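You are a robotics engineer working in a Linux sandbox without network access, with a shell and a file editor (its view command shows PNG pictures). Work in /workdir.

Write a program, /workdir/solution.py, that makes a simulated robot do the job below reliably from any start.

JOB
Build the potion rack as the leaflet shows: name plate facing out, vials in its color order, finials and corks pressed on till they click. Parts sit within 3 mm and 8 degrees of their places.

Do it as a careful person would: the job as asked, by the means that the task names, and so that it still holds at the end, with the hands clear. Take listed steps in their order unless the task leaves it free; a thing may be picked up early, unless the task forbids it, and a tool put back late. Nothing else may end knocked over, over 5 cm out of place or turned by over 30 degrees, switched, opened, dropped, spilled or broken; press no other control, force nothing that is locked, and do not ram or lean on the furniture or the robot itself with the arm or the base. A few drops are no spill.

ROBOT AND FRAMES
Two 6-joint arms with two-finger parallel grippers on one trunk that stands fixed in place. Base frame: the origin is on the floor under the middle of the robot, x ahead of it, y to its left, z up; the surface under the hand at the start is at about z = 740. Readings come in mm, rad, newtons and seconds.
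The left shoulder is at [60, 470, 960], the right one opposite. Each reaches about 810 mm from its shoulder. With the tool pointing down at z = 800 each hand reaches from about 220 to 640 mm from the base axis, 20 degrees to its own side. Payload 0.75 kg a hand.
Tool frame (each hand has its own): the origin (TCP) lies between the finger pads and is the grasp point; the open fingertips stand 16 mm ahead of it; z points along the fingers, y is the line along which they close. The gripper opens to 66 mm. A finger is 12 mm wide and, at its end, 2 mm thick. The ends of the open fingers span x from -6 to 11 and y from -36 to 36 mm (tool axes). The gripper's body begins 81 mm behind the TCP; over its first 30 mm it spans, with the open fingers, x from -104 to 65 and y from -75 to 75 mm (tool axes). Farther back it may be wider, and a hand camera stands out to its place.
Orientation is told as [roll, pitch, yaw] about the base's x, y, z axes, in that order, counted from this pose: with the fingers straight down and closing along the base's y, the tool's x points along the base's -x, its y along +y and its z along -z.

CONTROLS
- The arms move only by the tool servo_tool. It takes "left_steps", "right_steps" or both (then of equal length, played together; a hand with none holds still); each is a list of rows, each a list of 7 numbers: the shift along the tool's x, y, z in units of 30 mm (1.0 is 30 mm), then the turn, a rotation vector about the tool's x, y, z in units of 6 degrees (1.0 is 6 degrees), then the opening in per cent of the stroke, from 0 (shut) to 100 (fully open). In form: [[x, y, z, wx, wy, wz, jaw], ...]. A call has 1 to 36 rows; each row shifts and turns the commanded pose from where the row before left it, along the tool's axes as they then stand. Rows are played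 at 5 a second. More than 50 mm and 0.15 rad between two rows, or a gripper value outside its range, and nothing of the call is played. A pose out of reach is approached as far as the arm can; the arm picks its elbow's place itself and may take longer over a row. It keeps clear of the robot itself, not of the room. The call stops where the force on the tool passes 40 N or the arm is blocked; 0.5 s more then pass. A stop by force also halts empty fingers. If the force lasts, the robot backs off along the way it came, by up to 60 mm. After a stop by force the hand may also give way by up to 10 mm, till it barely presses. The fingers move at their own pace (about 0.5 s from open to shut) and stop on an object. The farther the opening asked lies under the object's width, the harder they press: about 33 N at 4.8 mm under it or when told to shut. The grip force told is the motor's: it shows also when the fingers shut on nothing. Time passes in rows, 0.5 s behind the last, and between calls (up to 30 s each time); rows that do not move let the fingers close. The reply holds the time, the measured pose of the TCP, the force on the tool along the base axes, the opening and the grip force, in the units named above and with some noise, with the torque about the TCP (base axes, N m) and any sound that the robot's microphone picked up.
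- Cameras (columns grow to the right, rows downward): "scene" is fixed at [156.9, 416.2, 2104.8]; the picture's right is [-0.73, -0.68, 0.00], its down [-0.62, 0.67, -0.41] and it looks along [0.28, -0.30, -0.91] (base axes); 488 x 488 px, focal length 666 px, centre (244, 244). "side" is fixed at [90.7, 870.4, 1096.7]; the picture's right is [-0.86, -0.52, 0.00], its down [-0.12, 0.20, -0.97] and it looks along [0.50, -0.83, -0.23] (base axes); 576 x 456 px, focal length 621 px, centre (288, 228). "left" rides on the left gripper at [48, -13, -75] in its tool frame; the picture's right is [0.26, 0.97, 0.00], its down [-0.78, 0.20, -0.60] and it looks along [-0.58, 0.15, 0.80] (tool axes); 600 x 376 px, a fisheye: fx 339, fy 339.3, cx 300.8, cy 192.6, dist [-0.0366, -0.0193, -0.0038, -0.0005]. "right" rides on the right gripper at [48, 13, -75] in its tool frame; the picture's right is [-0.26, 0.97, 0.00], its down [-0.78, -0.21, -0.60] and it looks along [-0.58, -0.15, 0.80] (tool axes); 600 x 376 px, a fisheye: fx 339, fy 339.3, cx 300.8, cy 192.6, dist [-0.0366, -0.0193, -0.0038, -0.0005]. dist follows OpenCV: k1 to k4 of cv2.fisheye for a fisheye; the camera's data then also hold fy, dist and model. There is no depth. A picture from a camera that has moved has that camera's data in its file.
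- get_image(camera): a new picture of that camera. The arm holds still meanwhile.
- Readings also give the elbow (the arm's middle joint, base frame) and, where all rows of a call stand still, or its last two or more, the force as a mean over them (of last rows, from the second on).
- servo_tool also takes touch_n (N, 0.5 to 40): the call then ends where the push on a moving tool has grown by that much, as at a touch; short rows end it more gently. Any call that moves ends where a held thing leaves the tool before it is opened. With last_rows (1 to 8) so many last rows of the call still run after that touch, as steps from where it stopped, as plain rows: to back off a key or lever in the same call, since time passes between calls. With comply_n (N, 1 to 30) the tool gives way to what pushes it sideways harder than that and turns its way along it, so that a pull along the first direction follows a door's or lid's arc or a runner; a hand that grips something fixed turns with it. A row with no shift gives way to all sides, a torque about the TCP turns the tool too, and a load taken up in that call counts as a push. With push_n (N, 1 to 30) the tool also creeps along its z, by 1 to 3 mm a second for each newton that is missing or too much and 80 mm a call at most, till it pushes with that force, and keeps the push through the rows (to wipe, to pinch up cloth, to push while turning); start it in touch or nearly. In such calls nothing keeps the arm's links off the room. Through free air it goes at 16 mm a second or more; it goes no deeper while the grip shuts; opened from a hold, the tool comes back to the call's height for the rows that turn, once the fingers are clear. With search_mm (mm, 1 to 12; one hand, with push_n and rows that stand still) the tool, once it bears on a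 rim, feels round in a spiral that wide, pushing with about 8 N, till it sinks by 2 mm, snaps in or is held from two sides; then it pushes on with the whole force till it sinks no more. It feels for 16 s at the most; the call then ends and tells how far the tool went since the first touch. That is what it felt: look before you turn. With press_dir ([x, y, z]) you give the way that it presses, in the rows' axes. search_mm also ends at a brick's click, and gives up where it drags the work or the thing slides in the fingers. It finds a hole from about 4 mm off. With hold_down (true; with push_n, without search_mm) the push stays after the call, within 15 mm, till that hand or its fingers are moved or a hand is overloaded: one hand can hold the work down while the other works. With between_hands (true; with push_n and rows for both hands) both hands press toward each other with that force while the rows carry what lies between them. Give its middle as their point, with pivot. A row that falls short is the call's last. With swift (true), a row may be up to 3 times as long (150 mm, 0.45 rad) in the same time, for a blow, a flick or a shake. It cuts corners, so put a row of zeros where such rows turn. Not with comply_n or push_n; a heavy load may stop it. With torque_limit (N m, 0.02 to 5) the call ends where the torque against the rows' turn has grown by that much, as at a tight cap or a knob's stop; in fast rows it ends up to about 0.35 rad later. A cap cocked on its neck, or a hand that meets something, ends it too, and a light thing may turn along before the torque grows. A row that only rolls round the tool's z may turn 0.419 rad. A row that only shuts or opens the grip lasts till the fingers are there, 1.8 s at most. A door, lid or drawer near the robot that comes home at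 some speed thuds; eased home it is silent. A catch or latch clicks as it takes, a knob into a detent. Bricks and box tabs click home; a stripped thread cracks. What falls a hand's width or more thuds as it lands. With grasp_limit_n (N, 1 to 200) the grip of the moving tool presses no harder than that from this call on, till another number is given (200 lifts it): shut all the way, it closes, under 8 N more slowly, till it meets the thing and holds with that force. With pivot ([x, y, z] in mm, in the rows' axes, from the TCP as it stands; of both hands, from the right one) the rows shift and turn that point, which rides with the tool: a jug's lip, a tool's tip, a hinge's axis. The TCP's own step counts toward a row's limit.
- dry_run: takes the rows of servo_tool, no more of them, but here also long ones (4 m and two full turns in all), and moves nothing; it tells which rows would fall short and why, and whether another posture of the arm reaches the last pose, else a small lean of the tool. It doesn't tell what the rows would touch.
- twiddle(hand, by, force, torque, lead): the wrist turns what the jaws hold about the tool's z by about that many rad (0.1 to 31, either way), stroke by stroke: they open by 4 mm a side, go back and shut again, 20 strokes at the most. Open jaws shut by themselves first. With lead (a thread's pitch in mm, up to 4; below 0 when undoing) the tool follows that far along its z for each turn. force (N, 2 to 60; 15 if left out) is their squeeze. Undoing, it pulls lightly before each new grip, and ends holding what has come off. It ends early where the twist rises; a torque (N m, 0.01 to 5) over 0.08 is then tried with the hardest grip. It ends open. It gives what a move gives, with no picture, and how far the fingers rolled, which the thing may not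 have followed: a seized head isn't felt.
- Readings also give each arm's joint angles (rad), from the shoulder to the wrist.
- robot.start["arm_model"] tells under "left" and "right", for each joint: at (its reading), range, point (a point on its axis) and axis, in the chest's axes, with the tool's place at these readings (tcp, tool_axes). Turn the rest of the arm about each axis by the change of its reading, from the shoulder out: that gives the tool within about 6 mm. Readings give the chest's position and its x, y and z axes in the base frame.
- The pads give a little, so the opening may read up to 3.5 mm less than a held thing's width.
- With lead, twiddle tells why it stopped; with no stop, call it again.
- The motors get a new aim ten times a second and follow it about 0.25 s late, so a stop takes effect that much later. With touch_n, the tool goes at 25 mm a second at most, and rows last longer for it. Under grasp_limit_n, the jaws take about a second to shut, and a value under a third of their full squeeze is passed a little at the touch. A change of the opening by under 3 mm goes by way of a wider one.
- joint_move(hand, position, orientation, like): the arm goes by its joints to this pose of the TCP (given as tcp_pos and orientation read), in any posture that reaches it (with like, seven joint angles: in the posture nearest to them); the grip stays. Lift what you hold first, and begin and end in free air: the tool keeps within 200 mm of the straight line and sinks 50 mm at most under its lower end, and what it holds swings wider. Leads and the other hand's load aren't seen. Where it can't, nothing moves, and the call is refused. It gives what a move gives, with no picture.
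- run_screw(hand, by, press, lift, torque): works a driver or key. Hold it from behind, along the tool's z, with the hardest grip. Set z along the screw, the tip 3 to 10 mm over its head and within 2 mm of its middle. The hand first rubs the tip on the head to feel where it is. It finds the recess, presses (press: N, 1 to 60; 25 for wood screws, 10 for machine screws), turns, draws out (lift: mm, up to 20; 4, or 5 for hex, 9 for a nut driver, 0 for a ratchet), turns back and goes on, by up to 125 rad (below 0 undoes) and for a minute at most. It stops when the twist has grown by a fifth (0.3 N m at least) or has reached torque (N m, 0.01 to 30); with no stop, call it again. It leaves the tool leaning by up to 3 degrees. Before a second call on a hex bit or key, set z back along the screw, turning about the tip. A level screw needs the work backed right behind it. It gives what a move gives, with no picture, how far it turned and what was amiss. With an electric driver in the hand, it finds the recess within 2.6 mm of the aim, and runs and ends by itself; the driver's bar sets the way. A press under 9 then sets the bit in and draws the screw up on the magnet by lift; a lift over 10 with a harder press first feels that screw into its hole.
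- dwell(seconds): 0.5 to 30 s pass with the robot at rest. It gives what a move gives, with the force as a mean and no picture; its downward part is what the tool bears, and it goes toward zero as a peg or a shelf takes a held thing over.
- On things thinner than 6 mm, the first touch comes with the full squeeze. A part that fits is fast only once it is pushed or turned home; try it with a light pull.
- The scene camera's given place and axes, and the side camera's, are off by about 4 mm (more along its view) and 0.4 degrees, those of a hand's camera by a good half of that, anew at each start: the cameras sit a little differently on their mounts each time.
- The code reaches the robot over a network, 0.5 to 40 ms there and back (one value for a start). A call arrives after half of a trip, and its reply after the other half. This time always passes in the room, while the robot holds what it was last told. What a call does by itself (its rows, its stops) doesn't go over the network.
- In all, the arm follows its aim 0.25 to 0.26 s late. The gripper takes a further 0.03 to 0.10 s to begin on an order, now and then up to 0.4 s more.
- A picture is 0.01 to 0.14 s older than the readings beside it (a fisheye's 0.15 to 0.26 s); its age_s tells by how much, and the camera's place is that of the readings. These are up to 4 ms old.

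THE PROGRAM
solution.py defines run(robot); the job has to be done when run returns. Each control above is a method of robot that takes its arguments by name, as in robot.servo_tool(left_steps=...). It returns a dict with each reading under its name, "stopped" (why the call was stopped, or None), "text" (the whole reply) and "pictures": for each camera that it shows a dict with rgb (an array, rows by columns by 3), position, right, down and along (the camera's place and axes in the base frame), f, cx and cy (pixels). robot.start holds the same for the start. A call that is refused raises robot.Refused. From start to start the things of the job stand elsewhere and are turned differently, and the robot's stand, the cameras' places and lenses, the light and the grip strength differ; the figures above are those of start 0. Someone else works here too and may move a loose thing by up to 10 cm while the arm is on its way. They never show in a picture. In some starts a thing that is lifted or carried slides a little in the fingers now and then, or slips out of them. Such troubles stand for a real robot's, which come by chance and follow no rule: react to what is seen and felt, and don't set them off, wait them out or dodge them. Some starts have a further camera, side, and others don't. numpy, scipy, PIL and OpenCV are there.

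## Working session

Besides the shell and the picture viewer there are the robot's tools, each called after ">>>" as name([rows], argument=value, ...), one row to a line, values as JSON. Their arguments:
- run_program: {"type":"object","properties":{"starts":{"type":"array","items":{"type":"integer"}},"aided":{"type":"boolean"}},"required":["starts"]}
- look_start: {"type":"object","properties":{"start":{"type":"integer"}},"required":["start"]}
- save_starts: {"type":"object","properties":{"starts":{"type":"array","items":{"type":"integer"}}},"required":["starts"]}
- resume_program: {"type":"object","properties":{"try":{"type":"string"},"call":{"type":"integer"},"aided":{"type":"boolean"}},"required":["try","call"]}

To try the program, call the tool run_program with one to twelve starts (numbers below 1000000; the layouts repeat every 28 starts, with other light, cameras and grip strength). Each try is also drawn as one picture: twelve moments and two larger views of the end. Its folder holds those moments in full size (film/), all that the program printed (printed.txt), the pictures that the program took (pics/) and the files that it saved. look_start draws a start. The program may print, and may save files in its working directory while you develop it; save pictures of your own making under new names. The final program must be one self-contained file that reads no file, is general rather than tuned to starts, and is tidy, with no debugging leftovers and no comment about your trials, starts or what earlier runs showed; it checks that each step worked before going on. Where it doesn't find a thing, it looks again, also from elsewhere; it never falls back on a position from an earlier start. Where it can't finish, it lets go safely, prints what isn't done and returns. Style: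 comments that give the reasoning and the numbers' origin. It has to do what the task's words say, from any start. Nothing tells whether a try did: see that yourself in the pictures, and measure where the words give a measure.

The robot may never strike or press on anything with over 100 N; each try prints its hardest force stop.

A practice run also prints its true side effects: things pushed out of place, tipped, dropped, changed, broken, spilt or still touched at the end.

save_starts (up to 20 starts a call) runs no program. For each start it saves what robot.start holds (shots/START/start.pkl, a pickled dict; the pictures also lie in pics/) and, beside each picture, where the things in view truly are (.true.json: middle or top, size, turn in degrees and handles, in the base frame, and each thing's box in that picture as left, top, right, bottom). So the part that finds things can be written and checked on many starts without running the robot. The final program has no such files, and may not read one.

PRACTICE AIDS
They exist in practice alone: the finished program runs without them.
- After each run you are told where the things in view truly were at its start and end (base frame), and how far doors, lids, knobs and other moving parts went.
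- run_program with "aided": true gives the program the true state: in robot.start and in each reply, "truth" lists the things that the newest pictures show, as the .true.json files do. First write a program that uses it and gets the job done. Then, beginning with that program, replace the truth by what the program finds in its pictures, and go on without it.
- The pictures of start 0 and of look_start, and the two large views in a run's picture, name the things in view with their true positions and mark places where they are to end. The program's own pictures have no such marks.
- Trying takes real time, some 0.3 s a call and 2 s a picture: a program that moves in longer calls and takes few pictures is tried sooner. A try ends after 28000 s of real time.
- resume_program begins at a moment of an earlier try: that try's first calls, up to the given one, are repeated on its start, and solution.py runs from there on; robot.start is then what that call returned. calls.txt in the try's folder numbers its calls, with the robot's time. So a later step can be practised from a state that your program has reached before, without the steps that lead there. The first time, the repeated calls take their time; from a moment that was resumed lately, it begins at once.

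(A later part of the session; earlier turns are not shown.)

```bash
cd /workdir && cat src/40_arm.py
```

```text
# ---------------------------------------------------------------------------------------------
# An arm. Its joints: turn about the upright, shoulder, elbow, forearm roll, wrist bend, wrist roll.
# ---------------------------------------------------------------------------------------------

# Link lengths from robot.start['arm_model']; the upper arm is cranked by 60 mm.
UPPER_ARM, CRANK, FOREARM, HAND = np.hypot(300, 60), np.arctan2(60, 300), 300.0, 199.7
# The joint ranges less a reserve for corrections. They also keep the elbow and the wrist from
# coming straight, where a small move of the tool takes a large move of the joints.
LOWEST = np.array([-2.0, -1.2, 0.38, -2.6, 0.22, -2.9])
HIGHEST = np.array([2.0, 1.21, 2.75, 2.6, 2.05, 2.9])
FINGERS_DOWN = np.diag([-1.0, 1.0, -1.0])
FULL_OPENING = 66.0


def links(q):
    """The elbow, the wrist and the tool's pose, from the shoulder."""
    q = np.moveaxis(q, -1, 0)
    plane = rot_z(q[0])
    elbow = (plane @ rot_y(q[1] + CRANK))[..., 2] * UPPER_ARM
    forearm = plane @ rot_y(q[1] + q[2])
    wrist = elbow + forearm[..., 2] * FOREARM
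    R = forearm @ rot_z(q[3]) @ rot_y(q[4]) @ rot_z(q[5])
    return elbow, wrist, pose(wrist + R[..., 2] * HAND, R)


def joints_for(T, elbow=CRANK):
    """The joints that give the tool this pose; where it is out of reach, the elbow is as straight as allowed."""
    wrist = T[..., :3, 3] - T[..., :3, 2] * HAND
    turn = np.arctan2(wrist[..., 1], wrist[..., 0])
    bend = np.arccos(np.clip((norm(wrist) ** 2 - UPPER_ARM ** 2 - FOREARM ** 2) / (2 * UPPER_ARM * FOREARM), -1, 1))
    bend = np.maximum(bend, elbow - CRANK)
    lean = (np.arctan2(norm(wrist[..., :2]), wrist[..., 2])
            - np.arctan2(FOREARM * np.sin(bend), UPPER_ARM + FOREARM * np.cos(bend)))
    M = (rot_z(turn) @ rot_y(lean + bend)).swapaxes(-1, -2) @ T[..., :3, :3]
    return np.stack([turn, lean - CRANK, bend + CRANK, np.arctan2(M[..., 1, 2], M[..., 0, 2]),
                     np.arccos(np.clip(M[..., 2, 2], -1, 1)), np.arctan2(M[..., 2, 1], -M[..., 2, 0])], -1)


def reserve(q):
    """How far the joints are inside their ranges."""
    return np.minimum(q - LOWEST, HIGHEST - q).min(-1)


def pointing(heading, tilt):
    """The tool's axes with the fingers tilted from straight down towards a heading, the camera behind them."""
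    return rot_z(heading) @ rot_y(-tilt) @ FINGERS_DOWN


def lead(q, direction):
    """How far the command stands ahead of a joint that has just moved in that direction (+1, -1).

    Measured on slow ramps. Friction and sag grow with the load, so with the reach of the wrist.
    """
    far = (norm(links(q)[1][:2]) - 390) / 170
    forward = np.array([0.1, 0.5 - 0.35 * max(far, -0.3), 0.4 + 0.15 * far, 0.15, 0.15, 0.2])
    backward = np.array([0.1, 0.9 + 0.85 * max(far, -0.7), 0.4 - 0.2 * far, 0.15, 0.15, 0.2])
    return DEG * ((forward - backward) + direction * (forward + backward)) / 2


# A joint at rest breaks free this much beyond its lead, and then jumps by about as much.
STICK = DEG * np.array([0.15, 0.3, 0.3, 0.3, 0.3, 0.3])
# N mm for each rad that the command lies beyond a blocked joint; measured by pushing on the board.
STIFFNESS = 1000 * np.array([90, 310, 360, 70, 68, 25])


class Setback(Exception):
    """Something went otherwise than planned, so that the step has to be taken up anew."""


def slopes_of(function, x):
    """How the pose that a function gives changes with each of its arguments."""
    here = function(x)
    return np.array([difference(function(x + 1e-5 * e), here) / 1e-5 for e in np.eye(len(x))]).T


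class Arm:
    """Moves one arm, and learns from its camera where its tool truly is.

    The readings are off as if each joint had an offset and the shoulder stood elsewhere. `errors`
    holds these (6 and 3 numbers), the camera's error on its mount (6), what is left over in the
    present posture (6) and how far the rack has slid (6). A Kalman filter refines them with each
    picture of the board.
    """
    MOUNT, LEFT_OVER, SLIDE = slice(9, 15), slice(15, 21), slice(21, 27)
    LEFT_OVER_SPREAD = spread(0.6, 0.2 * DEG)
    JOINTS_SPREAD = np.diag(np.r_[[2.2 * DEG] * 6, 10, 10, 6, [0] * 18] ** 2)      # before the first picture
    SHOVE_SPREAD = np.diag(np.r_[[0] * 21, 8, 8, 0, 0, 0, 3 * DEG] ** 2)           # when something has hit the rack

    def __init__(self, robot, side):
        self.robot, self.side, self.base, self.other = robot, side, np.eye(4), None
        self.sign = 1 if side == 'left' else -1
        self.shoulder = np.add(robot.start['chest position'], robot.start['arm_model'][side]['point'][1])
        self.note(robot.start)
        self.aim, self.jaw, self.sounds = self.q.copy(), self.opening, []
        self.load = self.leg = None     # what it holds, and where that is to go
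        camera = View(robot.start['pictures'][side]).T
        self.nominal_mount = pose((47.7, -12.6 * self.sign, -74.9), self.read[:3, :3].T @ camera[:3, :3])
        # The camera's place is reckoned from the same joints as the tool's, but with an offset of its own.
        self.offset = (camera - self.read @ self.nominal_mount)[:3, 3]
        self.errors = np.zeros(27)
        self.doubt = self.JOINTS_SPREAD.copy()
        self.doubt[self.MOUNT, self.MOUNT] = spread(2.5, 0.3 * DEG)
        self.doubt[self.LEFT_OVER, self.LEFT_OVER] = self.LEFT_OVER_SPREAD
        self.looked_from = self.q

    def note(self, reply):
        R = Rotation.from_euler('xyz', reply[self.side + '_orientation']).as_matrix() @ FINGERS_DOWN
        self.read = pose(reply[self.side + '_tcp_pos'], R)
        self.q = joints_for(shifted(self.read, -self.shoulder))
        self.opening, self.reply = reply[self.side + '_width'], reply

    @property
    def snapped(self):
        """Whether the load was heard to snap on, and not to pop off again."""
        return self.sounds[-1:] in (['snap'], ['click'])

    # Where things truly are

    def tool(self, q=None, errors=None):
        """The tool's true pose in the world at the joint readings q."""
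        q, e = self.q if q is None else q, self.errors if errors is None else errors
        return self.base @ shifted(links(q + e[:6])[2], self.shoulder + e[6:9]) @ motion(e[self.LEFT_OVER], 0 * UP)

    def joints(self, T, elbow=0.0):
        """The joint readings at which the tool truly has the pose T, with the elbow's at least `elbow`."""
        e = self.errors
        T = inverse(self.base) @ T @ inverse(motion(e[self.LEFT_OVER], 0 * UP))
        return joints_for(shifted(T, -self.shoulder - e[6:9]), elbow + e[2]) - e[:6]

    def limbs(self, q):
        """Shoulder, elbow and wrist in the world."""
        elbow, wrist, _ = links(q + self.errors[:6])
        return apply(self.base, self.shoulder + np.stack([0 * elbow, elbow, wrist], -2))

    @property
    def held(self):
        """The load where it is in the world; `load` itself has its pose in the tool's frame."""
        return self.load.at(self.tool() @ self.load.T)

    @property
    def things(self):
        """The arm as it stands, with its load."""
        bones = [LIMB.at(pose(a, turn_onto(UP, unit(b - a)))) for a, b in itertools.pairwise(self.limbs(self.q))]
        return [hand(round(self.opening)).at(self.tool()), *bones] + ([self.held] if self.load else [])

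    def mount(self, errors):
        return motion(errors[self.MOUNT], self.nominal_mount[:3, 3]) @ self.nominal_mount

    def learn(self, camera, view, movers, scenery, usual=0.0, wider=None):
        """Fit things of known pose in the view, and correct the errors that `camera` depends on.

        If less than the `usual` share of their edges is found, the errors may be larger than was
        thought: a search with `wider` more doubt then counts if it is clearly better."""
        J = slopes_of(camera, self.errors)

        def fitted(doubt):
            cov = J @ doubt @ J.T
            return Fit([view], movers, scenery, view.eye, (cov + cov.T) / 2)

        fit = fitted(self.doubt)
        if fit.share < usual and fit.count > 130 * fit.share:
            again = fitted(self.doubt + wider)
            if again.count > 1.15 * fit.count + 15 and again.share > usual - 0.05:
                note('  RESTART', self.side, len(movers), fit.share, fit.count, again.share, again.count, again.step)    #dev
                fit, self.doubt = again, self.doubt + wider
        fit.good = fit.share > 0.5 and fit.count * fit.share ** 2 > 22
        if fit.good:
            seen, before = inverse(fit.M) @ view.T, self.errors
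            for _ in range(3):
                J = slopes_of(camera, self.errors)
                gain = self.doubt @ J.T @ np.linalg.inv(J @ self.doubt @ J.T)
                self.errors = before + gain @ (difference(seen, camera(self.errors)) + J @ (self.errors - before))
            # Half of the information only: the sizes of the things are a little off as well.
            self.doubt = np.linalg.solve(np.eye(27) + self.doubt @ J.T @ fit.info @ J / 2, self.doubt)
        return fit

    def look(self, rack, scenery):
        """A picture from this hand, set right in the world by the fixtures and the rack that it shows."""
        # A picture is a quarter of a second old, and a far stretched arm swings on after its move.
        rested = self.robot.dwell(seconds=0.5)
        for arm in (self, self.other):
            arm.note(rested)
        view = View(self.robot.get_image(camera=self.side)['pictures'][self.side])
        q = joints_for(shifted(view.T @ inverse(self.nominal_mount), -self.shoulder - self.offset))
        fade = np.exp(-0.02 - norm(q - self.looked_from) / 0.4)
        keep = np.r_[np.ones(15), np.full(6, fade), np.zeros(6)]
        self.errors, self.doubt, self.looked_from = keep * self.errors, np.outer(keep, keep) * self.doubt, q
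        self.doubt[self.LEFT_OVER, self.LEFT_OVER] += (1 - fade ** 2) * self.LEFT_OVER_SPREAD
        self.doubt[self.SLIDE, self.SLIDE] = rack.doubt

        def camera(errors):
            return self.tool(q, errors) @ self.mount(errors)

        def slide(errors):
            return motion(errors[self.SLIDE], rack.base.centre)

        def set_right():
            own = [fingers(self.opening)] + ([self.load] if self.load else [])
            view.T, view.own = camera(self.errors), [t.at(self.tool(q) @ t.T) for t in own]

        set_right()
        view.balance([*FIXTURES, *rack.things, *scenery])
        # A right fit finds 80 to 99 % of the board's edges, and 55 to 95 % of the rack's.
        board = self.learn(camera, view, FIXTURES, [*rack.things, *scenery], 0.75, 2 * self.JOINTS_SPREAD)
        set_right()
        sharp, others = rack.things[:5], rack.things[5:]        # up to the rail, the parts have long, sharp edges
        frame = self.learn(lambda errors: inverse(slide(errors)) @ camera(errors), view, sharp,
                           [*FIXTURES, *others, *scenery], 0.55, self.SHOVE_SPREAD)
        view.sure = board.good or frame.good
        view.fits = board, frame    #dev
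        rack.T, rack.doubt = slide(self.errors) @ rack.T, self.doubt[self.SLIDE, self.SLIDE].copy()
        set_right()
        return view

    def learn_mount(self, view):
        """The fingers in the picture tell how the camera sits on the hand."""
        view = view.moved(self.mount(self.errors) @ inverse(view.T))
        view.own = []
        return self.learn(self.mount, view, [fingers(self.opening)], [])

    # Moving

    def play(self, aims, jaw=None):
        """Send the commanded joints as rows."""
        self.jaw = self.jaw if jaw is None else jaw
        rows, ends = [], []
        for aim in aims:
            last = ends[-1] if ends else self.aim
            step = difference(links(aim)[2], links(last)[2])
            pieces = int(max(norm(step[:3]) / 42, norm(step[3:]) / 0.13)) + 1      # under the row limits
            for a, b in itertools.pairwise(np.linspace(last, aim, pieces + 1)):
                step = inverse(links(a)[2]) @ links(b)[2]
                rows.append([*(step[:3, 3] / 30).tolist(), *(rot_vector(step[:3, :3]) / (6 * DEG)).tolist(),
                             float(np.clip(100 * self.jaw / FULL_OPENING, 0, 100))])
                ends.append(b)
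        for first in range(0, len(rows), 36):
            try:
                self.note(self.robot.servo_tool(**{self.side + '_steps': rows[first:first + 36]}))
            except self.robot.Refused as refusal:
                raise Setback(f'a move of the {self.side} arm was refused: {refusal}') from None
            self.other.note(self.reply)         # a resting arm creeps, by a few mm in all
            self.sounds += re.findall(r'\b(?:snap|click|pop)\b', self.reply['text'])
            self.aim = ends[first:first + 36][-1]
            if self.reply['stopped']:
                self.aim = self.q.copy()        # a stop puts the command on the reading
                raise Setback(f"the {self.side} arm stopped: {self.reply['stopped']}")

    def follow(self, path, jaw=None, speed=36.0):
        """Go through a path of joint readings, at up to `speed` mm a row, easing in and out."""
        path, start = np.array([self.q, *path]), self.q
        steps = np.array([difference(links(b)[2], links(a)[2]) for a, b in itertools.pairwise(path)])
        turns = np.maximum(norm(steps[:, 3:]), 0.7 * abs(np.diff(path, axis=0)).max(1))
        length = np.r_[0, np.cumsum(np.maximum(norm(steps[:, :3]), 300 * turns) / speed + 1e-9)]
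        count = int(length[-1] + 2.5)
        pace = np.minimum(np.minimum(np.arange(count) + 0.7, np.arange(count)[::-1] + 0.4), 2)
        at = np.cumsum(pace) / pace.sum() * length[-1]
        targets = np.array([np.interp(at, length, column) for column in path.T]).T
        # A joint that is to move gets its lead at once, so that all start together.
        ahead, aims = self.aim - self.q, []
        coming = np.r_[targets[1:], targets[-1:]] - np.r_[[self.q], targets[:-1]]
        for q, change in zip(targets, coming):
            ahead = np.where(abs(change) > 0.05 * DEG, lead(q, np.sign(change)), ahead)
            aims.append(q + ahead)
        self.play(aims + aims[-1:], jaw)
        self.find_aim(self.q - start)

    def find_aim(self, moved):
        """The command can't be read, but in free air it lies within the friction of the reading."""
        ahead = np.clip(self.aim - self.q, lead(self.q, -1) - STICK, lead(self.q, 1) + STICK)
        self.aim = self.q + np.where(abs(moved) > DEG, (ahead + lead(self.q, np.sign(moved))) / 2, ahead)

    def line(self, T, start=None):
        """The joints along the straight way to the pose T."""
        start = self.tool() if start is None else start
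        step = difference(T, start)
        count = int(max(norm(step[:3]) / 8, norm(step[3:]) / 0.05)) + 1
        return [self.joints(motion(step * k / count, start[:3, 3]) @ start) for k in range(1, count + 1)]

    def slopes(self, point):
        """How a point of the tool shifts and turns with each joint."""
        return slopes_of(lambda q: self.tool(q) @ pose(point), self.q)

    def settle(self, T, point, within, slant=UP, tries=6):
        """Trim the pose till a point of the tool is `within` (3 mm, 3 degrees) of its place, or of
        the slanting line through it.

        Each joint that moves adds a jump of its own, so the fewest and finest joints are used.
        """
        weigh = np.diag(1 / np.multiply(within, (1, 1, 1, DEG, DEG, DEG)))
        weigh[:2, 2] = -slant[:2] / slant[2] / within[:2]
        for _ in range(tries):
            miss = weigh @ difference(T @ pose(point), self.tool() @ pose(point))
            if abs(miss).max() < 1:
                break
            J = weigh @ self.slopes(point)
            best, change = miss @ miss, None
            for used in itertools.islice(itertools.product((0, 1), repeat=6), 1, None):
                step = np.linalg.lstsq(J * used, miss, rcond=1e-6)[0]
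                step = np.sign(step) * np.maximum(abs(step), 0.8 * STICK) * used
                cost = norm(miss - J @ step) ** 2 + norm(norm(J.T) * used * STICK / 2.5) ** 2
                if cost < best:
                    best, change = cost, step
            if change is None:
                break
            # Small steps need the full breakaway lead for a moment.
            aim = np.where(change != 0, self.q + change + lead(self.q, np.sign(change)), self.aim)
            aim = np.where(change * (aim - self.aim) > 0, aim, self.aim + change / 2)
            start = self.q
            self.play([aim, aim])
            self.find_aim(self.q - start)
        return abs(weigh @ difference(T @ pose(point), self.tool() @ pose(point))).max()

    def feel(self, point, stations):
        """Move a point of the tool through stations (mm aside, mm down, rows), aside by the first
        joint alone and down by the shoulder alone. The other joints stay stuck, and the shoulder
        only ever goes down: so friction, worth 10 N either way, never adds to the push."""
        J, aims, last = self.slopes(point), [], np.zeros(2)
        for *station, rows in stations:
            turns = np.array(station) / (norm(J[:3, 0]), -J[2, 1])
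            ahead = lead(self.q, np.r_[np.sign(turns[0] - last[0]), np.ones(5)])[:2]
            aims += [np.r_[self.q[:2] + ahead + turn, self.aim[2:]] for turn in np.linspace(last, turns, rows + 1)[1:]]
            last = turns
        self.play(aims)

    def press(self, T, point, force):
        """Press a point of the tool straight down, at the pose T. Each joint gets the command that
        its share of the load calls for; a command that is merely lower would push outwards as well."""
        q, give = self.joints(T), -force * self.slopes(point)[2] / STIFFNESS
        aim = q + give + lead(q, np.clip(give / (0.3 * DEG), -1, 1))
        self.play([(self.aim + aim) / 2, aim, aim])

    def relax(self):
        """Take the push off, so that the hand doesn't jump when it lets go."""
        self.play([self.q + lead(self.q, 0)] * 2)

    def grip(self, jaw):
        self.play([self.aim], jaw)
```

```bash
cd /workdir && cat src/50_cell.py src/60_plan.py
```

```text
# ---------------------------------------------------------------------------------------------
# Both arms among the things: room, routes, and where to look from
# ---------------------------------------------------------------------------------------------

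WAY_ROOM = 12.0     # kept from all things on the way: a moving hand strays by up to 5 mm
ARM_ROOM = 45.0     # kept from the other arm: nearer, the robot's own guard pushes the two apart
# For the left hand: x, y, z, and heading and tilt in degrees. With their mirror images for the
# right hand, these show each place on and round the board from two sides or more.
SURVEY = [(-180, 100, 960, -15, 0), (-180, 250, 940, -75, 12), (20, 330, 940, -80, 12), (60, 450, 940, -90, 12),
          (-50, 260, 940, 15, 0), (-130, 450, 940, -90, 12), (-225, 330, 940, 0, 0)]
PARK = (-230, 480, 1000, 0, 0)


@functools.cache
def hand_shell(opening):
    """Points all over the hand, and the room that each needs; the fingertips' place is known best."""
    points = np.vstack([shape.shell(6 if shape.z[1] > 0 else 13) for shape in hand(opening).shapes])
    return points, np.interp(-points[:, 2], (0, 80), (0, 4))


def slack(part):
    """How far a part may slide out of the fingers and still be held: a vial, till its lip catches."""
    return 22.0 * (part.kind in VIALS)


def room(tools, opening, things, far, load=None):
    """For each pose of the tool: the room between the things and the hand with its load, up to `far`."""
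    points, need = hand_shell(round(opening))
    if load:
        shell = load.shapes[0].shell(6)
        shell = apply(load.T, np.vstack([shell, shell[shell[:, 2] < slack(load)] - slack(load) * UP]))
        points, need = np.vstack([points, shell]), np.r_[need, np.zeros(len(shell))]
    rooms = np.full(len(tools), float(far))
    for some in (slice(k, k + 60) for k in range(0, len(tools), 60)):
        rooms[some] = np.minimum((gaps(apply(tools[some], points), things, far + 4) - need).min(-1), far)
    return rooms


def sight_info(sight):
    """A picture fixes a place across its line of sight only: to 0.2 mm, or worse from over 250 mm."""
    return (np.eye(3) - np.outer(unit(sight), unit(sight))) * (min(250 / norm(sight), 1) / 0.2) ** 2


def mirrored(arm, x, y, z, heading, tilt):
    return pose((x, arm.sign * y, z), pointing(arm.sign * heading * DEG, tilt * DEG))


class Rack:
    """The base with the parts that are `built` onto it, in its own frame. It only lies on the mat
    and slides under a push of 5 to 10 N, so its pose T is followed in every picture."""

    def __init__(self):
        self.T, self.built, self.doubt = np.eye(4), [], spread((1, 1, 0), (0, 0, 0.3 * DEG))

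    def placed(self, part):
        return part.at(self.T @ part.T)

    @property
    def base(self):
        return self.placed(BASE)

    @property
    def things(self):
        return [self.placed(part) for part in (BASE, *self.built)]

    def pushed(self):
        self.doubt = self.doubt + spread((2.5, 2.5, 0), (0, 0, 0.8 * DEG))


class Cell:
    """The arms and what is known of the things: the rack, `loose` parts, and `lost` ones, which
    keep the pose where they last were. `shunned` are poses of the tool at which a leg has failed."""

    def __init__(self, robot):
        self.robot, self.base = robot, None
        self.arms = [Arm(robot, side) for side in ('left', 'right')]
        self.arms[0].other, self.arms[1].other = self.arms[::-1]
        self.arms[0].sounds = self.arms[1].sounds
        self.furniture, self.shunned, self.surveys = list(BASKETS), [], 0
        self.rack, self.loose, self.lost = Rack(), [RAIL, PLATE], list(ROUND_PARTS)

    def locate(self):
        """Find the board. Where the arms hide too much of it, they swing outwards at their height."""
        base = find_board(self.robot.start['pictures']['scene'])
        for arm in self.arms:
            if base is None:
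                arm.follow([arm.q + 0.7 * arm.sign * np.eye(6)[0]])
                base = find_board(self.robot.get_image(camera='scene')['pictures']['scene'])
        if base is None:
            raise Setback("the work board can't be found")
        self.base = self.arms[0].base = self.arms[1].base = base
        self.furniture.append(TRUNK.at(base))

    def things(self, *without):
        return [t for t in (*FIXTURES, *self.rack.things, *self.furniture, *self.loose) if t not in without]

    def look(self, arm):
        return arm.look(self.rack, [*self.furniture, *self.loose, *arm.other.things])

    # Moving

    def apart(self, arm, q):
        """For each posture: the room between this arm, with its load, and the other one."""
        things, (_, elbow, wrist) = arm.other.things, np.moveaxis(arm.limbs(q), -2, 0)
        forearm = np.linspace(elbow, wrist, 6, axis=1)
        shell = hand_shell(round(FULL_OPENING))[0][::5]
        if arm.load:
            shell = np.vstack([shell, apply(arm.load.T, arm.load.shapes[0].shell(20))])
        shell = apply(arm.tool(q), shell)
        return np.minimum(gaps(shell, things, 2 * ARM_ROOM).min(1), gaps(forearm, things, 3 * ARM_ROOM).min(1) - 42)

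    def route(self, arm, T, opening, descend=True):
        """Straight up, across by the joints, and straight down, as low as the things allow: what
        slips out of the fingers then falls least. Gives the joints and the room along the way."""
        things, rises, ends = self.things(), np.arange(0, 260, 6.0), []

        def rooms(q):
            return room(arm.tool(q), opening, things, 40, arm.load)

        for end in (arm.tool(), T):
            poses = shifted(end, rises[:, None] * UP)
            # Where there is room, the hand rather comes inwards than stretches: out of a straight elbow it lurches.
            elbows = np.where(room(poses, opening, things, 10, arm.load) < 9, 0.3, 0.5)
            q = np.clip(arm.joints(poses, elbows), LOWEST - 0.08, HIGHEST + 0.01)
            ends.append((q, rooms(q), end[2, 3] + rises))
        tried = None
        # An empty hand crosses over the height of a vial: someone may have put one in its way.
        crosses = not arm.load and norm((T - arm.tool())[:2, 3]) > 60
        for height in np.arange(MAT_Z + 120 * crosses, 1060, 15):
            tops = [np.argmax((free >= WAY_ROOM) & (z >= height)) for _, free, z in ends]
            if tops == tried:
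                continue
            tried, (up, down) = tops, [(q[:top + 1], free[:top + 1]) for (q, free, _), top in zip(ends, tops)]
            across = np.linspace(up[0][-1], down[0][-1], int(abs(up[0][-1] - down[0][-1]).max() / 0.025) + 2)
            across = across, rooms(across)
            if across[1].min() >= WAY_ROOM - 1:
                legs = [up, across] + descend * [(down[0][::-1], down[1][::-1])]
                return [np.concatenate(column) for column in zip(*legs)]
        return None

    def passes(self, arm, path):
        """Whether the path keeps off the other arm, or at least gets no nearer than it begins."""
        apart = self.apart(arm, path[::2])
        return apart.min() >= min(ARM_ROOM, apart[0] - 3)

    def travel(self, arm, route, jaw):
        path, free = route
        # Slow where it is tight, and a little before: the arm trails its command and cuts corners.
        free = np.min([np.roll(np.r_[free, free[-1:], free[:1]], k) for k in (-1, 0, 1)], 0)[:-2]
        arm.follow(path, jaw, np.clip(4 + 0.8 * free, 7, 36))

    def move(self, arm, T, jaw=None, descend=True):
        """Go to a pose, or with descend=False only to where there is room over it."""
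        route = self.route(arm, T, max(arm.opening, jaw or 0), descend)
        if not route:
            raise Setback(f'no way for the {arm.side} hand')
        # At a new place of work, the other arm needs room to get up and look.
        hemmed = norm((T - arm.tool())[:2, 3]) > 60 and self.apart(arm, arm.joints(T)[None]) < 1.9 * ARM_ROOM
        if hemmed or not self.passes(arm, route[0]):
            self.park(arm.other)
        self.travel(arm, route, jaw)

    def rise(self, arm, more=0.0):
        """Straight up out of a tight place, and then some more."""
        self.move(arm, shifted(arm.tool(), more * UP), descend=False)

    def park(self, arm):
        route = self.route(arm, mirrored(arm, *PARK), FULL_OPENING)
        if not route or arm.load:
            raise Setback(f"the {arm.side} hand can't make way")
        self.travel(arm, route, FULL_OPENING)

    # Looking

    def vantage(self, arm, points, doubt, distances=(230, 290)):
        """Take the arm to where a picture tells most of the points' place, whose covariance is `doubt`."""
        R = pointing(*np.meshgrid(np.arange(-180, 180, 15) * DEG, np.array([0, 15, 30]) * DEG)).reshape(-1, 3, 3)
        camera, target = turned(R) @ arm.nominal_mount, points.mean(0)
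        sight = camera[:, :3, :3] @ unit((0, -0.1, 1))          # over the picture's middle, off the fingers
        q = arm.joints(np.vstack([pose(target - d * sight - camera[:, :3, 3], R) for d in distances]))
        q = np.vstack([arm.q, q[reserve(q) > 0.03]])
        good = room(arm.tool(q), FULL_OPENING, self.things(), 20) >= 20
        q = q[good & (self.apart(arm, q) > ARM_ROOM + 15)]
        blinds = [t for t in (*self.things(), *arm.other.things) if t.kind == 'hand' or t.distance(target) > 1]
        costs = []
        for joints in q:
            camera = arm.tool(joints) @ arm.nominal_mount
            rays, at = points - camera[:3, 3], apply(inverse(camera), target)
            shown = np.mean(trace(blinds, camera[:3, 3], unit(rays))[0] > norm(rays) - 3)
            shown *= abs(at[0]) < 0.6 * at[2] and -0.4 * at[2] < at[1] < 0.2 * at[2]
            left = np.linalg.inv(np.linalg.inv(doubt) + sight_info(rays.mean(0)) * shown ** 2)
            costs.append(np.log(np.diag(left) @ (1, 1, 0.3)) + 0.25 * abs(joints - arm.q).max() ** 0.5
                         if shown else np.inf)
        for k in np.argsort(costs)[:12]:
            if np.isinf(costs[k]):
                break
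            if (q[k] == arm.q).all():
                return True
            route = self.route(arm, arm.tool(q[k]), FULL_OPENING)
            if route and self.passes(arm, route[0]):
                self.travel(arm, route, FULL_OPENING)
                return True
        return False

    def survey(self):
        """Look over the whole place with both hands, each time from somewhat other places.
        This also teaches the arms their errors."""
        views, scatter = [], np.random.default_rng(self.surveys).uniform(-1, 1, (len(SURVEY), 5)) * (self.surveys > 0)
        self.surveys += 1
        self.park(self.arms[1])
        for arm in self.arms:
            for k, place in enumerate(SURVEY + scatter * (40, 50, 10, 30, 8)):
                with contextlib.suppress(Setback):      # the other places make up for one that is barred
                    self.move(arm, mirrored(arm, *place), FULL_OPENING)
                views.append(self.look(arm))
                if k < 3:
                    arm.learn_mount(views[-1])
        if self.surveys == 1:
            scene = View(self.robot.get_image(camera='scene')['pictures']['scene']).moved(self.base)
            scene.balance(self.things())
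            self.furniture.append(find_leaflet([*views, scene]))
        self.update(views)

    def look_round(self, place):
        """Views of a place from three sides."""
        views, info = [], np.eye(3) / 10
        points = place + circle_samples(0 * UP, 40, 8)[:, :3]
        for arm in sorted(self.arms, key=lambda arm: -arm.sign * place[1]):
            if len(views) < 3 and arm.other.things[0].distance(points).min() < 250:
                self.park(arm.other)
            while len(views) < 3 and self.vantage(arm, points, np.linalg.inv(info), distances=(260, 330)):
                if views and norm(views[-1].eye - apply(arm.tool(), arm.nominal_mount[:3, 3])) < 20:
                    break
                views.append(self.look(arm))
                info += sight_info(points.mean(0) - views[-1].eye)
        return views

    def search(self, place):
        """Look for the lost parts round a place, a little farther than anyone moves a thing (100 mm)."""
        views = self.look_round(np.r_[place[:2], MAT_Z + 25])
        if views:
            self.update(views, place, 140)

    def lose(self, part):
        self.loose.remove(part)
        self.lost.append(part)

    def missing(self, part, views):
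        """Whether the views show that a round part is no longer where it was."""
        agreement, seen = Hunt(part, views, self.things(part)).agreement(part)
        return seen > 0.5 and agreement < 0.1

    def update(self, views, around=None, within=np.inf):
        """Strike off the loose parts that the views show to be gone, and look for all that are lost."""
        for part in list(self.loose):
            if part.kind in ROUND and (around is None or norm(part.centre - around) < within) \
                    and self.missing(part, views):
                self.lose(part)
        for part in [p for p in self.lost if p.kind not in ROUND]:
            found = find_block(part, views, self.things(), around, within)
            if found:
                self.lost.remove(part)
                self.loose.append(found)
        wanted = [ROUND[part.kind] for part in self.lost if part.kind in ROUND]
        for part in find_parts(wanted, views, self.things(), around, within):
            self.lost.remove(min((p for p in self.lost if p.kind == part.kind),
                                 key=lambda p: norm(p.centre - part.centre)))
            self.loose.append(part)


# ---------------------------------------------------------------------------------------------
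# Planning: how to hold a part, and whether to set it down on the way for a better hold
# ---------------------------------------------------------------------------------------------

PAD = np.array([3.0, 0.0, 9.0])     # the middle of the pads' ends, in the tool's frame
REGRASP = 3.5                       # what setting down and taking anew costs; a tilt of 30 degrees costs 1


class Holds:
    """The ways to hold a kind of part: G are its poses in the tool's frame, `spins` the turns of
    the part that change nothing. `points` are where the pads may lie, each with a cost; of a round
    part only the first will do at its seat, as the others reach into the rail or onto the vial."""

    def __init__(self, part, width, opening, points, headings, tilts, spins):
        ways = [(pose(PAD) @ inverse(pose(point[:3], pointing(heading * DEG, tilt * DEG))), point[3])
                for point in points for heading in headings for tilt in tilts]
        self.G, self.costs = (np.array(column, float) for column in zip(*ways))
        self.tools = turned(rot_z(np.arange(spins) * 2 * np.pi / spins))[:, None] @ np.linalg.inv(self.G)
        self.width, self.opening = width, opening
        self.seats = (np.arange(len(ways)) < len(ways) / len(points)) | (part.kind not in ROUND)
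        self.costs[room(self.tools[0], opening, [part.at(np.eye(4))], 5) < 0.5] = np.inf


@functools.cache
def holds(kind):
    """Round parts are held at their widest, high enough for the fingertips to clear the seat; the
    jaws come 6 to 7 mm off on each side. The rail is held between an end and its outermost hole: the
    jaws then close along it, so that the hand can tilt outwards, which it must to reach that far."""
    if kind == 'plate':
        return Holds(PLATE, 5.5, 24, [(0, 0, 26, 0)], (90, -90), np.arange(-45, 46, 7.5), 1)
    if kind == 'rail':
        ends = [(0, y, z, 2 * (z - 8.4)) for y in (-119, 119) for z in (8.4, 9.2, 10)]
        return Holds(RAIL, 43, 56, ends, (0,), np.arange(0, 46, 5), 1)
    # A part comes to sit about 2 mm deeper in the fingers than aimed at. So a cork is taken at its very top:
    # fingertips that reach below its head land on the vial's lip before it clicks.
    sizes = dict(post=(19.6, [(32, 0), (14, 2), (44, 2)]), finial=(24.2, [(14, 0), (7, 2)]),
                 cork=(21.1, [(23.5, 0.6), (17, 0), (13, 0.3)]))
    width, heights = sizes.get(kind, (26, [(63, 0), (42, 0.5), (24, 2), (9, 4)]))
    return Holds(ROUND[kind], width, width + 13, [(0, 0, *h) for h in heights], (0,), np.arange(-150, 151, 7.5), 24)


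def squared(part):
    """A round part's pose, spun so that its y axis is level."""
    if part.kind not in ROUND:
        return part.T
    y = unit(np.cross(UP, part.axis) + (0, 1e-6, 0))
    return pose(part.T[:3, 3], np.c_[np.cross(y, part.axis), y, part.axis])


def askew(tools, angle):
    """The tool's poses turned about the upright through the pads."""
    pads = tools[..., :3, 3] + tools[..., :3, :3] @ PAD
    return pose(pads, rot_z(angle)) @ pose(-pads) @ tools


class Site:
    """A pose of a part. For each arm and hold: the best pose of the tool there, and what it costs.
    A `loose` part that lies can also be taken askew: the closing fingers swing it into line."""

    def __init__(self, cell, part, things, seat=None, loose=False):
        self.part, self.seat, way, lies = part, seat, holds(part.kind), abs(part.axis[2]) < 0.3
        tools = np.vstack([askew(squared(part) @ way.tools, a * DEG) for a in (0, -15, 15)[:1 + 2 * (lies and loose)]])
        tilt, roll = np.arccos(np.clip(-tools[..., 2, 2], -1, 1)), np.arcsin(abs(tools[..., 2, 1]))
        q, raised = (np.array([arm.joints(shifted(tools, rise * UP)) for arm in cell.arms]) for rise in (0, 50))
        reserves = np.minimum(reserve(q), reserve(raised) + 0.06)
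        # Tilted, the hand sees less of its load. With the elbow nearly straight, fine moves go astray.
        costs = ((tilt / (30 * DEG)) ** 2 + (roll / (15 * DEG)) ** 2 + way.costs / 2
                 + (np.maximum(0.12 - reserves, 0) / 0.1) ** 2
                 + (np.maximum((0.95 if seat else 0.75) - q[..., 2], 0) / (0.15 if seat else 0.2)) ** 2)
        costs[(reserves < 0) | (tilt > 76 * DEG) | (roll > 31 * DEG)] = np.inf
        if seat:
            costs[..., ~way.seats] = np.inf
        for T in cell.shunned:
            costs += 2 * np.exp(-(norm(tools[..., :3, 3] - T[:3, 3]) / 25) ** 2
                                - (norm(tools[..., :3, :3] - T[:3, :3]) ** 2).sum(-1) / 0.3)
        possible, free = np.isfinite(costs).any(0), np.zeros(tilt.shape)
        free[possible] = room(tools[possible], way.opening, things, 6)
        # What lies can be taken up to 5 mm higher, with the very tips, where a finger would meet the ground.
        low = possible & (free > -3.5) & (free < 1.5) & lies
        tools[low] = shifted(tools[low], (1.5 - free[low])[:, None] * UP)
        costs[:, low] += (1.5 - free[low]) / 2
        free[low] = room(tools[low], way.opening, things, 6)
        clear = free >= 1
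        free[clear] = np.minimum(free[clear], room(tools[clear], way.width, things, 6))     # with the jaws shut
        clear[:len(way.tools)] = False
        costs[:, clear] += np.where(room(tools[clear], way.opening, [part], 6) < 1.5, np.inf, REGRASP)
        # At the seat there has to be room for a hold that turns out 2 to 3 mm off.
        costs += np.where(free < (3.5 if seat and part.kind in ROUND else 1), np.inf, ((6 - free) / 3) ** 2)
        self.costs = costs.min(1).ravel()
        self.tools = tools[costs.argmin(1), np.arange(len(way.G))].reshape(-1, 4, 4)


def free_spots(things, count=5):
    """The roomiest places on the mat, well apart from one another."""
    places = np.mgrid[-120:131:6, -270:271:6, MAT_Z + 6:MAT_Z + 7].reshape(3, -1).T
    free = gaps(places, [t for t in things if t not in (TABLE_TOP, BOARD, WORK_MAT)], 60.0)
    free -= norm(places[..., :2] - (-100, 0)) / 40          # both hands reach the front of the middle best
    spots = []
    while len(spots) < count and free.max() > 22:
        spots.append(np.r_[places[free.argmax(), :2], MAT_Z])
        free[norm(places - spots[-1]) < 75] = 0
    return spots


def stopovers(cell, part, things, lying):
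    """Sites where a round part can be stood on the mat, or laid on it in eight directions."""
    part, sites = ROUND[part.kind], []
    for spot in free_spots(things):
        poses = [pose(spot)]
        if lying:
            rest = pose(spot + part.corners[:, 0].max() * UP)
            poses = [rest @ turned(rot_z(a * DEG) @ rot_y(90 * DEG)) @ pose(-part.middle) for a in range(0, 360, 45)]
        for T in poses:
            others = [t for t in things if t not in (TABLE_TOP, BOARD, WORK_MAT)]
            if gaps(apply(T, part.shapes[0].shell(6)), others).min() > 10:
                sites.append(Site(cell, part.at(T), things))
                # A post stands on a tenon 7 mm wide, and anything that lies may roll.
                sites[-1].costs += 0.5 if lying else 1.5 * (part.kind == 'post')
    return sites


# A part's way from the tool's pose `pick` to a site, with the tool's pose `put`. `hold` counts the sites' costs.
Leg = collections.namedtuple('Leg', 'cost arm hold part pick site put')


def first_leg(cell, start, ends, between=()):
    """The first leg of the cheapest way to one of the ends. A leg keeps its arm and its hold; up
    to three sites in between may change them."""
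    sites, costs = [*ends, *between], np.array([site.costs for site in (*ends, *between)])
    onward = np.r_[np.zeros(len(ends)), np.full(len(between), np.inf)]
    for _ in range(3):
        by_hold = (costs + onward[:, None]).min(0)
        onward[len(ends):] = REGRASP + (costs[len(ends):] + by_hold).min(1, initial=np.inf)
    total = start.costs + costs + onward[:, None]
    n, k = np.unravel_index(total.argmin(), total.shape)
    arm = cell.arms[2 * k // costs.shape[1]]
    return Leg(total[n, k], arm, k, start.part, start.tools[k], sites[n], sites[n].tools[k])


def cheapest(cell, part, seats, without=(), direct=False):
    """The best first leg for a part to one of the seats, as if some things weren't there."""
    things = cell.things(part, *without)
    start = Site(cell, part, things, loose=True)
    ends = [Site(cell, cell.rack.placed(seat.part), things, seat) for seat in seats]
    leg, between = first_leg(cell, start, ends), []
    for lying, worth in ((False, REGRASP + 1), (True, 2 * REGRASP + 2)):
        if part.kind in ROUND and leg.cost > worth and not direct:
            between += stopovers(cell, part, things, lying)
            leg = first_leg(cell, start, ends, between)
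    return leg


def aside(cell, part, shadow):
    """A leg that takes a part to a free spot, out of the way of the `shadow` of things to come."""
    things = cell.things(part)
    start = Site(cell, part, things, loose=True)
    for lying in (False, True):
        ends = stopovers(cell, part, [*things, *shadow], lying)
        leg = ends and first_leg(cell, start, ends)
        if leg and leg.cost < start.costs.min() + REGRASP:
            break
    return leg if leg and np.isfinite(leg.cost) else None


def rescue(cell, coming):
    """A leg that takes a part away from the rack early, if the rack will be in the hand's way when it is due.
    `coming` are the parts that are yet to be built onto the rack, in their order."""
    for part in cell.loose:
        due = max((k for k, other in enumerate(coming) if other.kind == part.kind), default=-1)
        if part.kind in ROUND and part.kind != coming[0].kind and cell.rack.base.distance(part.centre) < 100:
            things, shadow = cell.things(*cell.loose), [cell.rack.placed(other) for other in coming[:due + 1]]
            now, then = (Site(cell, part, t).costs.min() for t in (things, things + shadow))
            leg = then > now + REGRASP and aside(cell, part, shadow)
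            if leg and leg.site.costs.min() + REGRASP < then:
                return leg
    return None


def clearing(cell, part, seats, cost):
    """A leg that takes another loose part out of the way, if that saves enough of this cost."""
    others = [t for t in cell.loose if t.kind in ROUND and t is not part]
    ideal = cheapest(cell, part, seats, others)
    tools, opening = np.array([ideal.pick, ideal.put]), holds(part.kind).opening
    blockers = [t for t in others if room(tools, opening, [t], 5).min() < 4 or ideal.site.part.distance(t.centre) < 18]
    shadow = [hand(round(opening)).at(shifted(T, -drop * UP)) for T in tools for drop in (0, 40, 80)]
    for blocker in blockers if ideal.cost + 1.5 * REGRASP * len(blockers) < cost else ():
        leg = aside(cell, blocker, [*shadow, ideal.site.part])
        if leg:
            return leg
    return None


def plan(cell, parts, seats):
    """The next leg on the way of one of these like parts to one of the seats, if there is a way."""
    legs = sorted((cheapest(cell, part, seats, direct=True) for part in parts), key=lambda leg: leg.cost)
    for leg in legs:
        if leg.cost > REGRASP + 1:
            leg = cheapest(cell, leg.part, seats)
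        if leg.cost > 2 * REGRASP:
            leg = clearing(cell, leg.part, seats, leg.cost) or leg
        if np.isfinite(leg.cost):
            return leg
    return None
```

```bash
cd /workdir && cat dev/hooks.py; cat tmp/t96.py; cat tmp/t95.py; cat tmp/t91.py; cat tmp/t70.py
```

```text
# ---- dev hooks: logging, state dumps, resume
import pickle,time,os,traceback,sys
np.set_printoptions(precision=2,suppress=True,linewidth=200)
CFG=dict(steps=None,resume=None,stop=None); CFG.update(globals().get('DEV',{}))
class Spy:
    def __init__(s,robot,n=0): s.r=robot; s.start=robot.start; s.Refused=robot.Refused; s.n=n; s.real=0; s.t=0; s.truth=robot.start.get('truth')
    def __getattr__(s,name):
        if name.startswith('__'): raise AttributeError(name)
        def call(**k):
            t=time.time(); r=getattr(s.r,name)(**k); s.n+=1; s.real+=time.time()-t; s.t=r.get('t',s.t)
            if r.get('truth'): s.truth=r['truth']
            x=[l for l in r['text'].split('\n') if l and not l.startswith(('left','right','chest','t:'))]
            if x and name!='get_image': note('TEXT',' | '.join(x)[:300])
            pickle.dump(dict(n=s.n,name=name,args=k,r={a:b for a,b in r.items() if a!='pictures'}),F['calls'])
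            if name=='servo_tool' and 'cell' in F:
                for a in F['cell'].arms:
                    if a.side+'_steps' not in k and norm(np.subtract(r[a.side+'_tcp_pos'],a.read[:3,3]))>4: note('NUDGED',a.side,np.subtract(r[a.side+'_tcp_pos'],a.read[:3,3]))
            return r
        return call
F={}; ALL_STEPS=list(STEPS.values())
def fmt(a):
    if isinstance(a,np.ndarray) and a.shape==(6,): return '[%.1f %.1f %.1f | %.1f %.1f %.1f]'%(*a[:3],*a[3:]/DEG)
    if isinstance(a,(list,np.ndarray)) and np.shape(a)==(3,) and not isinstance(a[0],str): return '[%.1f %.1f %.1f]'%tuple(a)
    return '%.2f'%a if isinstance(a,float) else str(a)
def brief(t): return (t.kind,t.T)
def note(*a,fit=None):
    if 'log' not in F: return
    s=' '.join(map(fmt,a))
    if fit:
        s+=' fit#%d %s share %.2f n %d %s'%(F['nfit'],[getattr(v,'n',0) for v in fit.views],fit.share,fit.count,fmt(fit.step)); F['nfit']+=1
        pickle.dump(dict(tag=a[0],views=[dict(n=v.n,side=v.side,T=v.T,own=[brief(t) for t in v.own],opening=v.opening) for v in fit.views],movers=[brief(t) for t in fit.movers],scenery=[brief(t) for t in fit.scenery if t not in FIXTURES and t not in BASKETS],openings=[b.opening for b in F['cell'].arms],pivot=fit.pivot,cov=fit.cov,step=fit.step),F['fits']); F['fits'].flush()
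    if a[0]=='measure' and fit: s+=' in hand '+fmt((inverse(F['arm']().tool())@fit.moved[0].T)[:3,3])
    if a[0] in('is','left','confirm','gripped','set') and F['spy'].truth and F.get('kind'):
        c=F['cell']; p=F['part']() or fit and fit.movers[0].at(fit.M@fit.movers[0].T); O=-c.base[:3,3]; F['O']=np.array([np.round((O[0]-30)/50)*50+30,np.round((O[1]-35)/50)*50+35,0])
        if p:
            t=min([t for t in F['spy'].truth if p.kind in t['name']] or F['spy'].truth,key=lambda t:norm(np.array(t['centre'])-F['O']-p.centre)); s+=' | est-true %s tilt %d'%(fmt(p.centre-np.array(t['centre'])+F['O']),t['tilt'])
    print('%4d %5.0f %s'%(F['spy'].n,F['spy'].t,s),file=F['log'],flush=True)
_look=Arm.look
def look(self,rack,scenery):
    before=self.tool(); R0=rack.T; v=_look(self,rack,scenery); a,b=v.fits; v.n=F['spy'].n; v.side=self.side; v.opening=self.opening
    d=difference(self.tool(),before)
    if not v.sure or norm(d[:3])>2.5 or norm(rack.T[:3,3]-R0[:3,3])>1 or any(f.count>40 and f.share<.7 for f in v.fits): note('  look',self.side,'board %.2f n %d rack %.2f n %d'%(a.share,a.count,b.share,b.count),d,'slid',rack.T[:3,3]-R0[:3,3])
    pickle.dump(dict(n=v.n,side=v.side,T=v.T,own=[brief(t) for t in v.own],opening=v.opening,errors=self.errors,q=self.q,share=a.share,count=a.count,rshare=b.share,rcount=b.count,rack=rack.T),F['views']); F['views'].flush()
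    return v
Arm.look=look
def tilt_of(T): return '%s h%d t%d'%(fmt(T[:3,3]),np.arctan2(T[1,2],T[0,2])/DEG,np.arccos(-T[2,2])/DEG)
def dump(cell):
    arms=[{k:(brief(v) if k=='load' and v else v) for k,v in a.__dict__.items() if k not in('robot','reply','other','leg')} for a in cell.arms]
    pickle.dump(dict(n=F['spy'].n,base=cell.base,shunned=cell.shunned,arms=arms,leaflet=[t.T for t in cell.furniture if t.kind=='leaflet'],rack=(cell.rack.T,cell.rack.doubt,[brief(t) for t in cell.rack.built]),**{k:[brief(t) for t in getattr(cell,k)] for k in('loose','lost')}),F['states']); F['states'].flush()
def unpickle(f):
    f=open(f,'rb')
    while True:
        try: yield pickle.load(f)
        except (EOFError,pickle.UnpicklingError): return
def restore(st,robot=None):
    K={**ROUND,'rail':RAIL,'plate':PLATE}; cell=Cell.__new__(Cell); cell.robot=robot; cell.base=st['base']; cell.arms=[]; cell.shunned=st.get('shunned',[]); cell.surveys=1
    for d in st['arms']:
        a=Arm.__new__(Arm); a.__dict__.update(d); a.robot=robot; a.load=d['load'] and K[d['load'][0]].at(d['load'][1]); cell.arms.append(a)
    for a in cell.arms:
        if not hasattr(a,'offset'):
            m=np.array((47.7,-12.6*a.sign,-74.9)); d=a.nominal_mount[:3,3]-m; a.offset=FINGERS_DOWN@d; a.nominal_mount=shifted(a.nominal_mount,-d); a.errors[9:12]+=d; a.sounds=[]
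            a.doubt[:9,:9]+=np.diag([(.2*DEG)**2]*6+[4]*3)
    cell.arms[0].other,cell.arms[1].other=cell.arms[::-1]
    cell.furniture=[*BASKETS,TRUNK.at(cell.base),*[LEAFLET.at(T) for T in st['leaflet']]]
    for k in('loose','lost'): setattr(cell,k,[K[kind].at(T) if T[2,3] else K[kind] for kind,T in st[k]])
    cell.rack=Rack(); cell.rack.T,cell.rack.doubt,b=st['rack']; cell.rack.built=[[s.part for S in ALL_STEPS for s in S if s.part.kind==kind and norm(s.part.T[:3,3]-T[:3,3])<8][0] for kind,T in b]
    return cell
_next_leg=next_leg
def next_leg(cell,seats):
    dump(cell); t=time.process_time()
    if CFG['stop'] and CFG['stop'](cell): raise SystemExit
    try: leg=_next_leg(cell,seats)
    except Setback: note('== NO PLAN',*[x for p in cell.lost for x in(p.kind,p.centre,p.axis)]); raise
    F['arm']=lambda:leg.arm; F['kind']=leg.part.kind; F['part']=lambda: leg.arm.held if leg.arm.load else None
    note('== PLAN',leg.part.kind,leg.part.centre,'tilt %d'%(angle_between(leg.part.axis,UP)/DEG),leg.arm.side,'cost %.1f'%leg.cost,'pick',tilt_of(leg.pick),'put',tilt_of(leg.put),'SEAT' if leg.site.seat else 'spot','%.1fs'%(time.process_time()-t))
    return leg
_recover=recover
def trouble(e):
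    note('!! SETBACK',e); F['setbacks']=F.get('setbacks',0)+1
    if F['setbacks']>CFG.get('setbacks',3): raise SystemExit
def recover(cell):
    _recover(cell); note('   recovered; lost',[t.kind for t in cell.lost])
_Cell=Cell.__init__
def init(self,*a): _Cell(self,*a); F['cell']=self
Cell.__init__=init
_run=run
def run(robot):
    t0=time.time(); r=CFG['resume']
    F.update(log=open('log.txt','w'),nfit=0,spy=Spy(robot,r[1] if r else 0),**{k:open(k+'.pkl','wb') for k in('fits','views','states','calls')})
    if CFG['steps']:
        for k in list(STEPS):
            if not any(w in k for w in CFG['steps']): del STEPS[k]
    try:
        if r:
            F['cell']=cell=restore([s for s in unpickle(f'/workdir/runs/{r[0]}/states.pkl') if s['n']==r[1]][0],F['spy'])
            for a in cell.arms: a.note(robot.start)
            cell.arms[0].sounds=cell.arms[1].sounds; build(cell); free_hands(cell)
            for arm in cell.arms: cell.park(arm)
        else: _run(F['spy'])
    except SystemExit: print('exit')
    except Exception: traceback.print_exc(file=sys.stdout)
    finally:
        if 'cell' in F: dump(F['cell']); print('built',len(F['cell'].rack.built),end=' ')
        print('calls',F['spy'].n,'sim %d real %d (robot %d) cpu %d'%(F['spy'].t,time.time()-t0,F['spy'].real,time.process_time()))
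        for f in F.values():
            if hasattr(type(f),'close'): f.close()
# neck crops of lying vials in the survey views
exec(open('/workdir/tmp/fitview.py').read().split("if __name__")[0])
def survey(r):
    st=next(unpickle(rundir(r)+'/states.pkl')); things=[*FIXTURES,BASE,*BASKETS,*[LEAFLET.at(T) for T in st['leaflet']]]
    V=[view_of(r,v,things) for v in unpickle(rundir(r)+'/views.pkl') if v['n']<=st['n']]
    return V,things,[thing_of(*t) for t in st['loose']]
def lying(r):
    V,things,loose=survey(r)
    for p in loose:
        if p.kind in VIALS and abs(p.axis[2])<.9: yield V,things+[t for t in loose if t is not p],p
if __name__=='__main__':
  rows=[]
  for r in sys.argv[1:]:
    for V,things,p in lying(r):
        c=apply(p.T,(0,0,34.25)); H=Hunt(p,V,things); T=[]
        for v in H.nearest_views(c,5):
            im,proj=crop(v,c,75,300); q=proj(apply(p.T,[(0,0,88)]))[0]; cv2.circle(im,tuple(np.rint(q).astype(int)),2,(0,0,255),-1); cv2.putText(im,f'{r[-4:]} {v.n}',(3,14),0,.45,(0,255,255)); T.append(im)
        rows.append(np.hstack(T))
  cv2.imwrite('tmp/a.png',np.vstack(rows))
import re,glob,sys,numpy as np
def vec(s): return np.array(s.replace('|',' ').split(),float)
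for f in sorted(glob.glob('/workdir/runs/0%s_start*/log.txt'%sys.argv[1])):
    for blk in open(f).read().split('== PLAN ')[1:]:
        h=blk.split('\n')[0]
        if not re.match(sys.argv[2],h) or 'SEAT' not in h: continue
        o=[]
        for l in blk.split('\n')[1:]:
            w=l.split()
            if len(w)<3: continue
            B=re.findall(r'\[([-\d. |]+)\]',l)
            if w[2]=='press': v=vec(B[0]); o.append('P%.0f,%.1f'%(np.hypot(*v[:2]),v[2]))
            if w[2]=='dip' and 'False' in l: o.append('x')
            if w[2]=='measure' and 'fit#' in l: s=vec(B[-2]); m='M(%s %.1f r%.0f)'%(l.split(' n ')[1].split()[0],s[2],np.hypot(*s[3:5]))
            if w[2]=='is': e=vec(B[-1]); o.append(m+'e%.1f t%s'%(e[2],w[-1]))
            if w[2]=='left' and 'est-true' in l: s=vec(B[-2]); e=vec(B[-1]); o.append('L%.1f,%.1f true%.1f t%s'%(np.hypot(*s[:2]),s[2],s[2]-e[2],w[-1]))
        s=' '.join(o)
        if s.count('P')!=1 or 'x' in s or len(sys.argv)>3: print(f.split('/')[-2][1:].replace('_start','/'),h[:3],s[:230])
exec(open('tmp/t81.py').read().split("if __name__=='__main__':\n  for s,name")[0])
def state_at(run,n):
    st=[s for s in unpickle(f'runs/{run}/states.pkl') if s['n']<=n][-1]; cell=restore(st)
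    R=[e['r'] for e in unpickle(f'runs/{run}/calls.pkl') if e['n']<=n and e['name']=='servo_tool'][-1]
    for a in cell.arms:
        a.note(R); v=[v for v in unpickle(f'runs/{run}/views.pkl') if v['n']<=n and v['side']==a.side][-1]; a.errors=v['errors']
        if v['n']>st['n'] and len(v['own'])>1:
            k,T=v['own'][1]; a.load={**ROUND,'rail':RAIL,'plate':PLATE}[k].at(inverse(a.tool(v['q']))@T)
            cell.loose.remove(min((p for p in cell.loose if p.kind==k),key=lambda p:0))
    return cell
if __name__=='__main__':
    cell=state_at(sys.argv[1],int(sys.argv[2])); arm=[a for a in cell.arms if a.load][0]; o=arm.other
    print(tilt_of(arm.tool()),tilt_of(o.tool()),'apart',cell.apart(o,o.q[None]))
    _r=cell.route
    def route(a,T,op):
        r=_r(a,T,op); print(tilt_of(T),r and cell.apart(a,r[0][::2]).round()[:14]); return r
    cell.route=route; cell.travel=lambda *a:print('travel')
    print(cell.vantage(o,foot(arm.held),np.diag([2,.3,2.])**2))
exec(open('/workdir/tmp/fitview.py').read().split("if __name__")[0])
r=sys.argv[1]; a,b=int(sys.argv[2]),int(sys.argv[3]); what=sys.argv[4]
for e in unpickle(rundir(r)+'/calls.pkl'):
    if a<=e['n']<=b:
        R=e['r']; tr=[t for t in R.get('truth',[]) if what in t['name']]
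        print(e['n'],e['name'],[ (k[0],len(v)) for k,v in e['args'].items() if 'steps' in k], 't%.1f'%R.get('t',0),'L',R.get('left_tcp_pos'),R.get('left_width'),'R',R.get('right_tcp_pos'),R.get('right_width'),[(t['centre'],t['tilt']) for t in tr][:2], R.get('stopped') or '')
```

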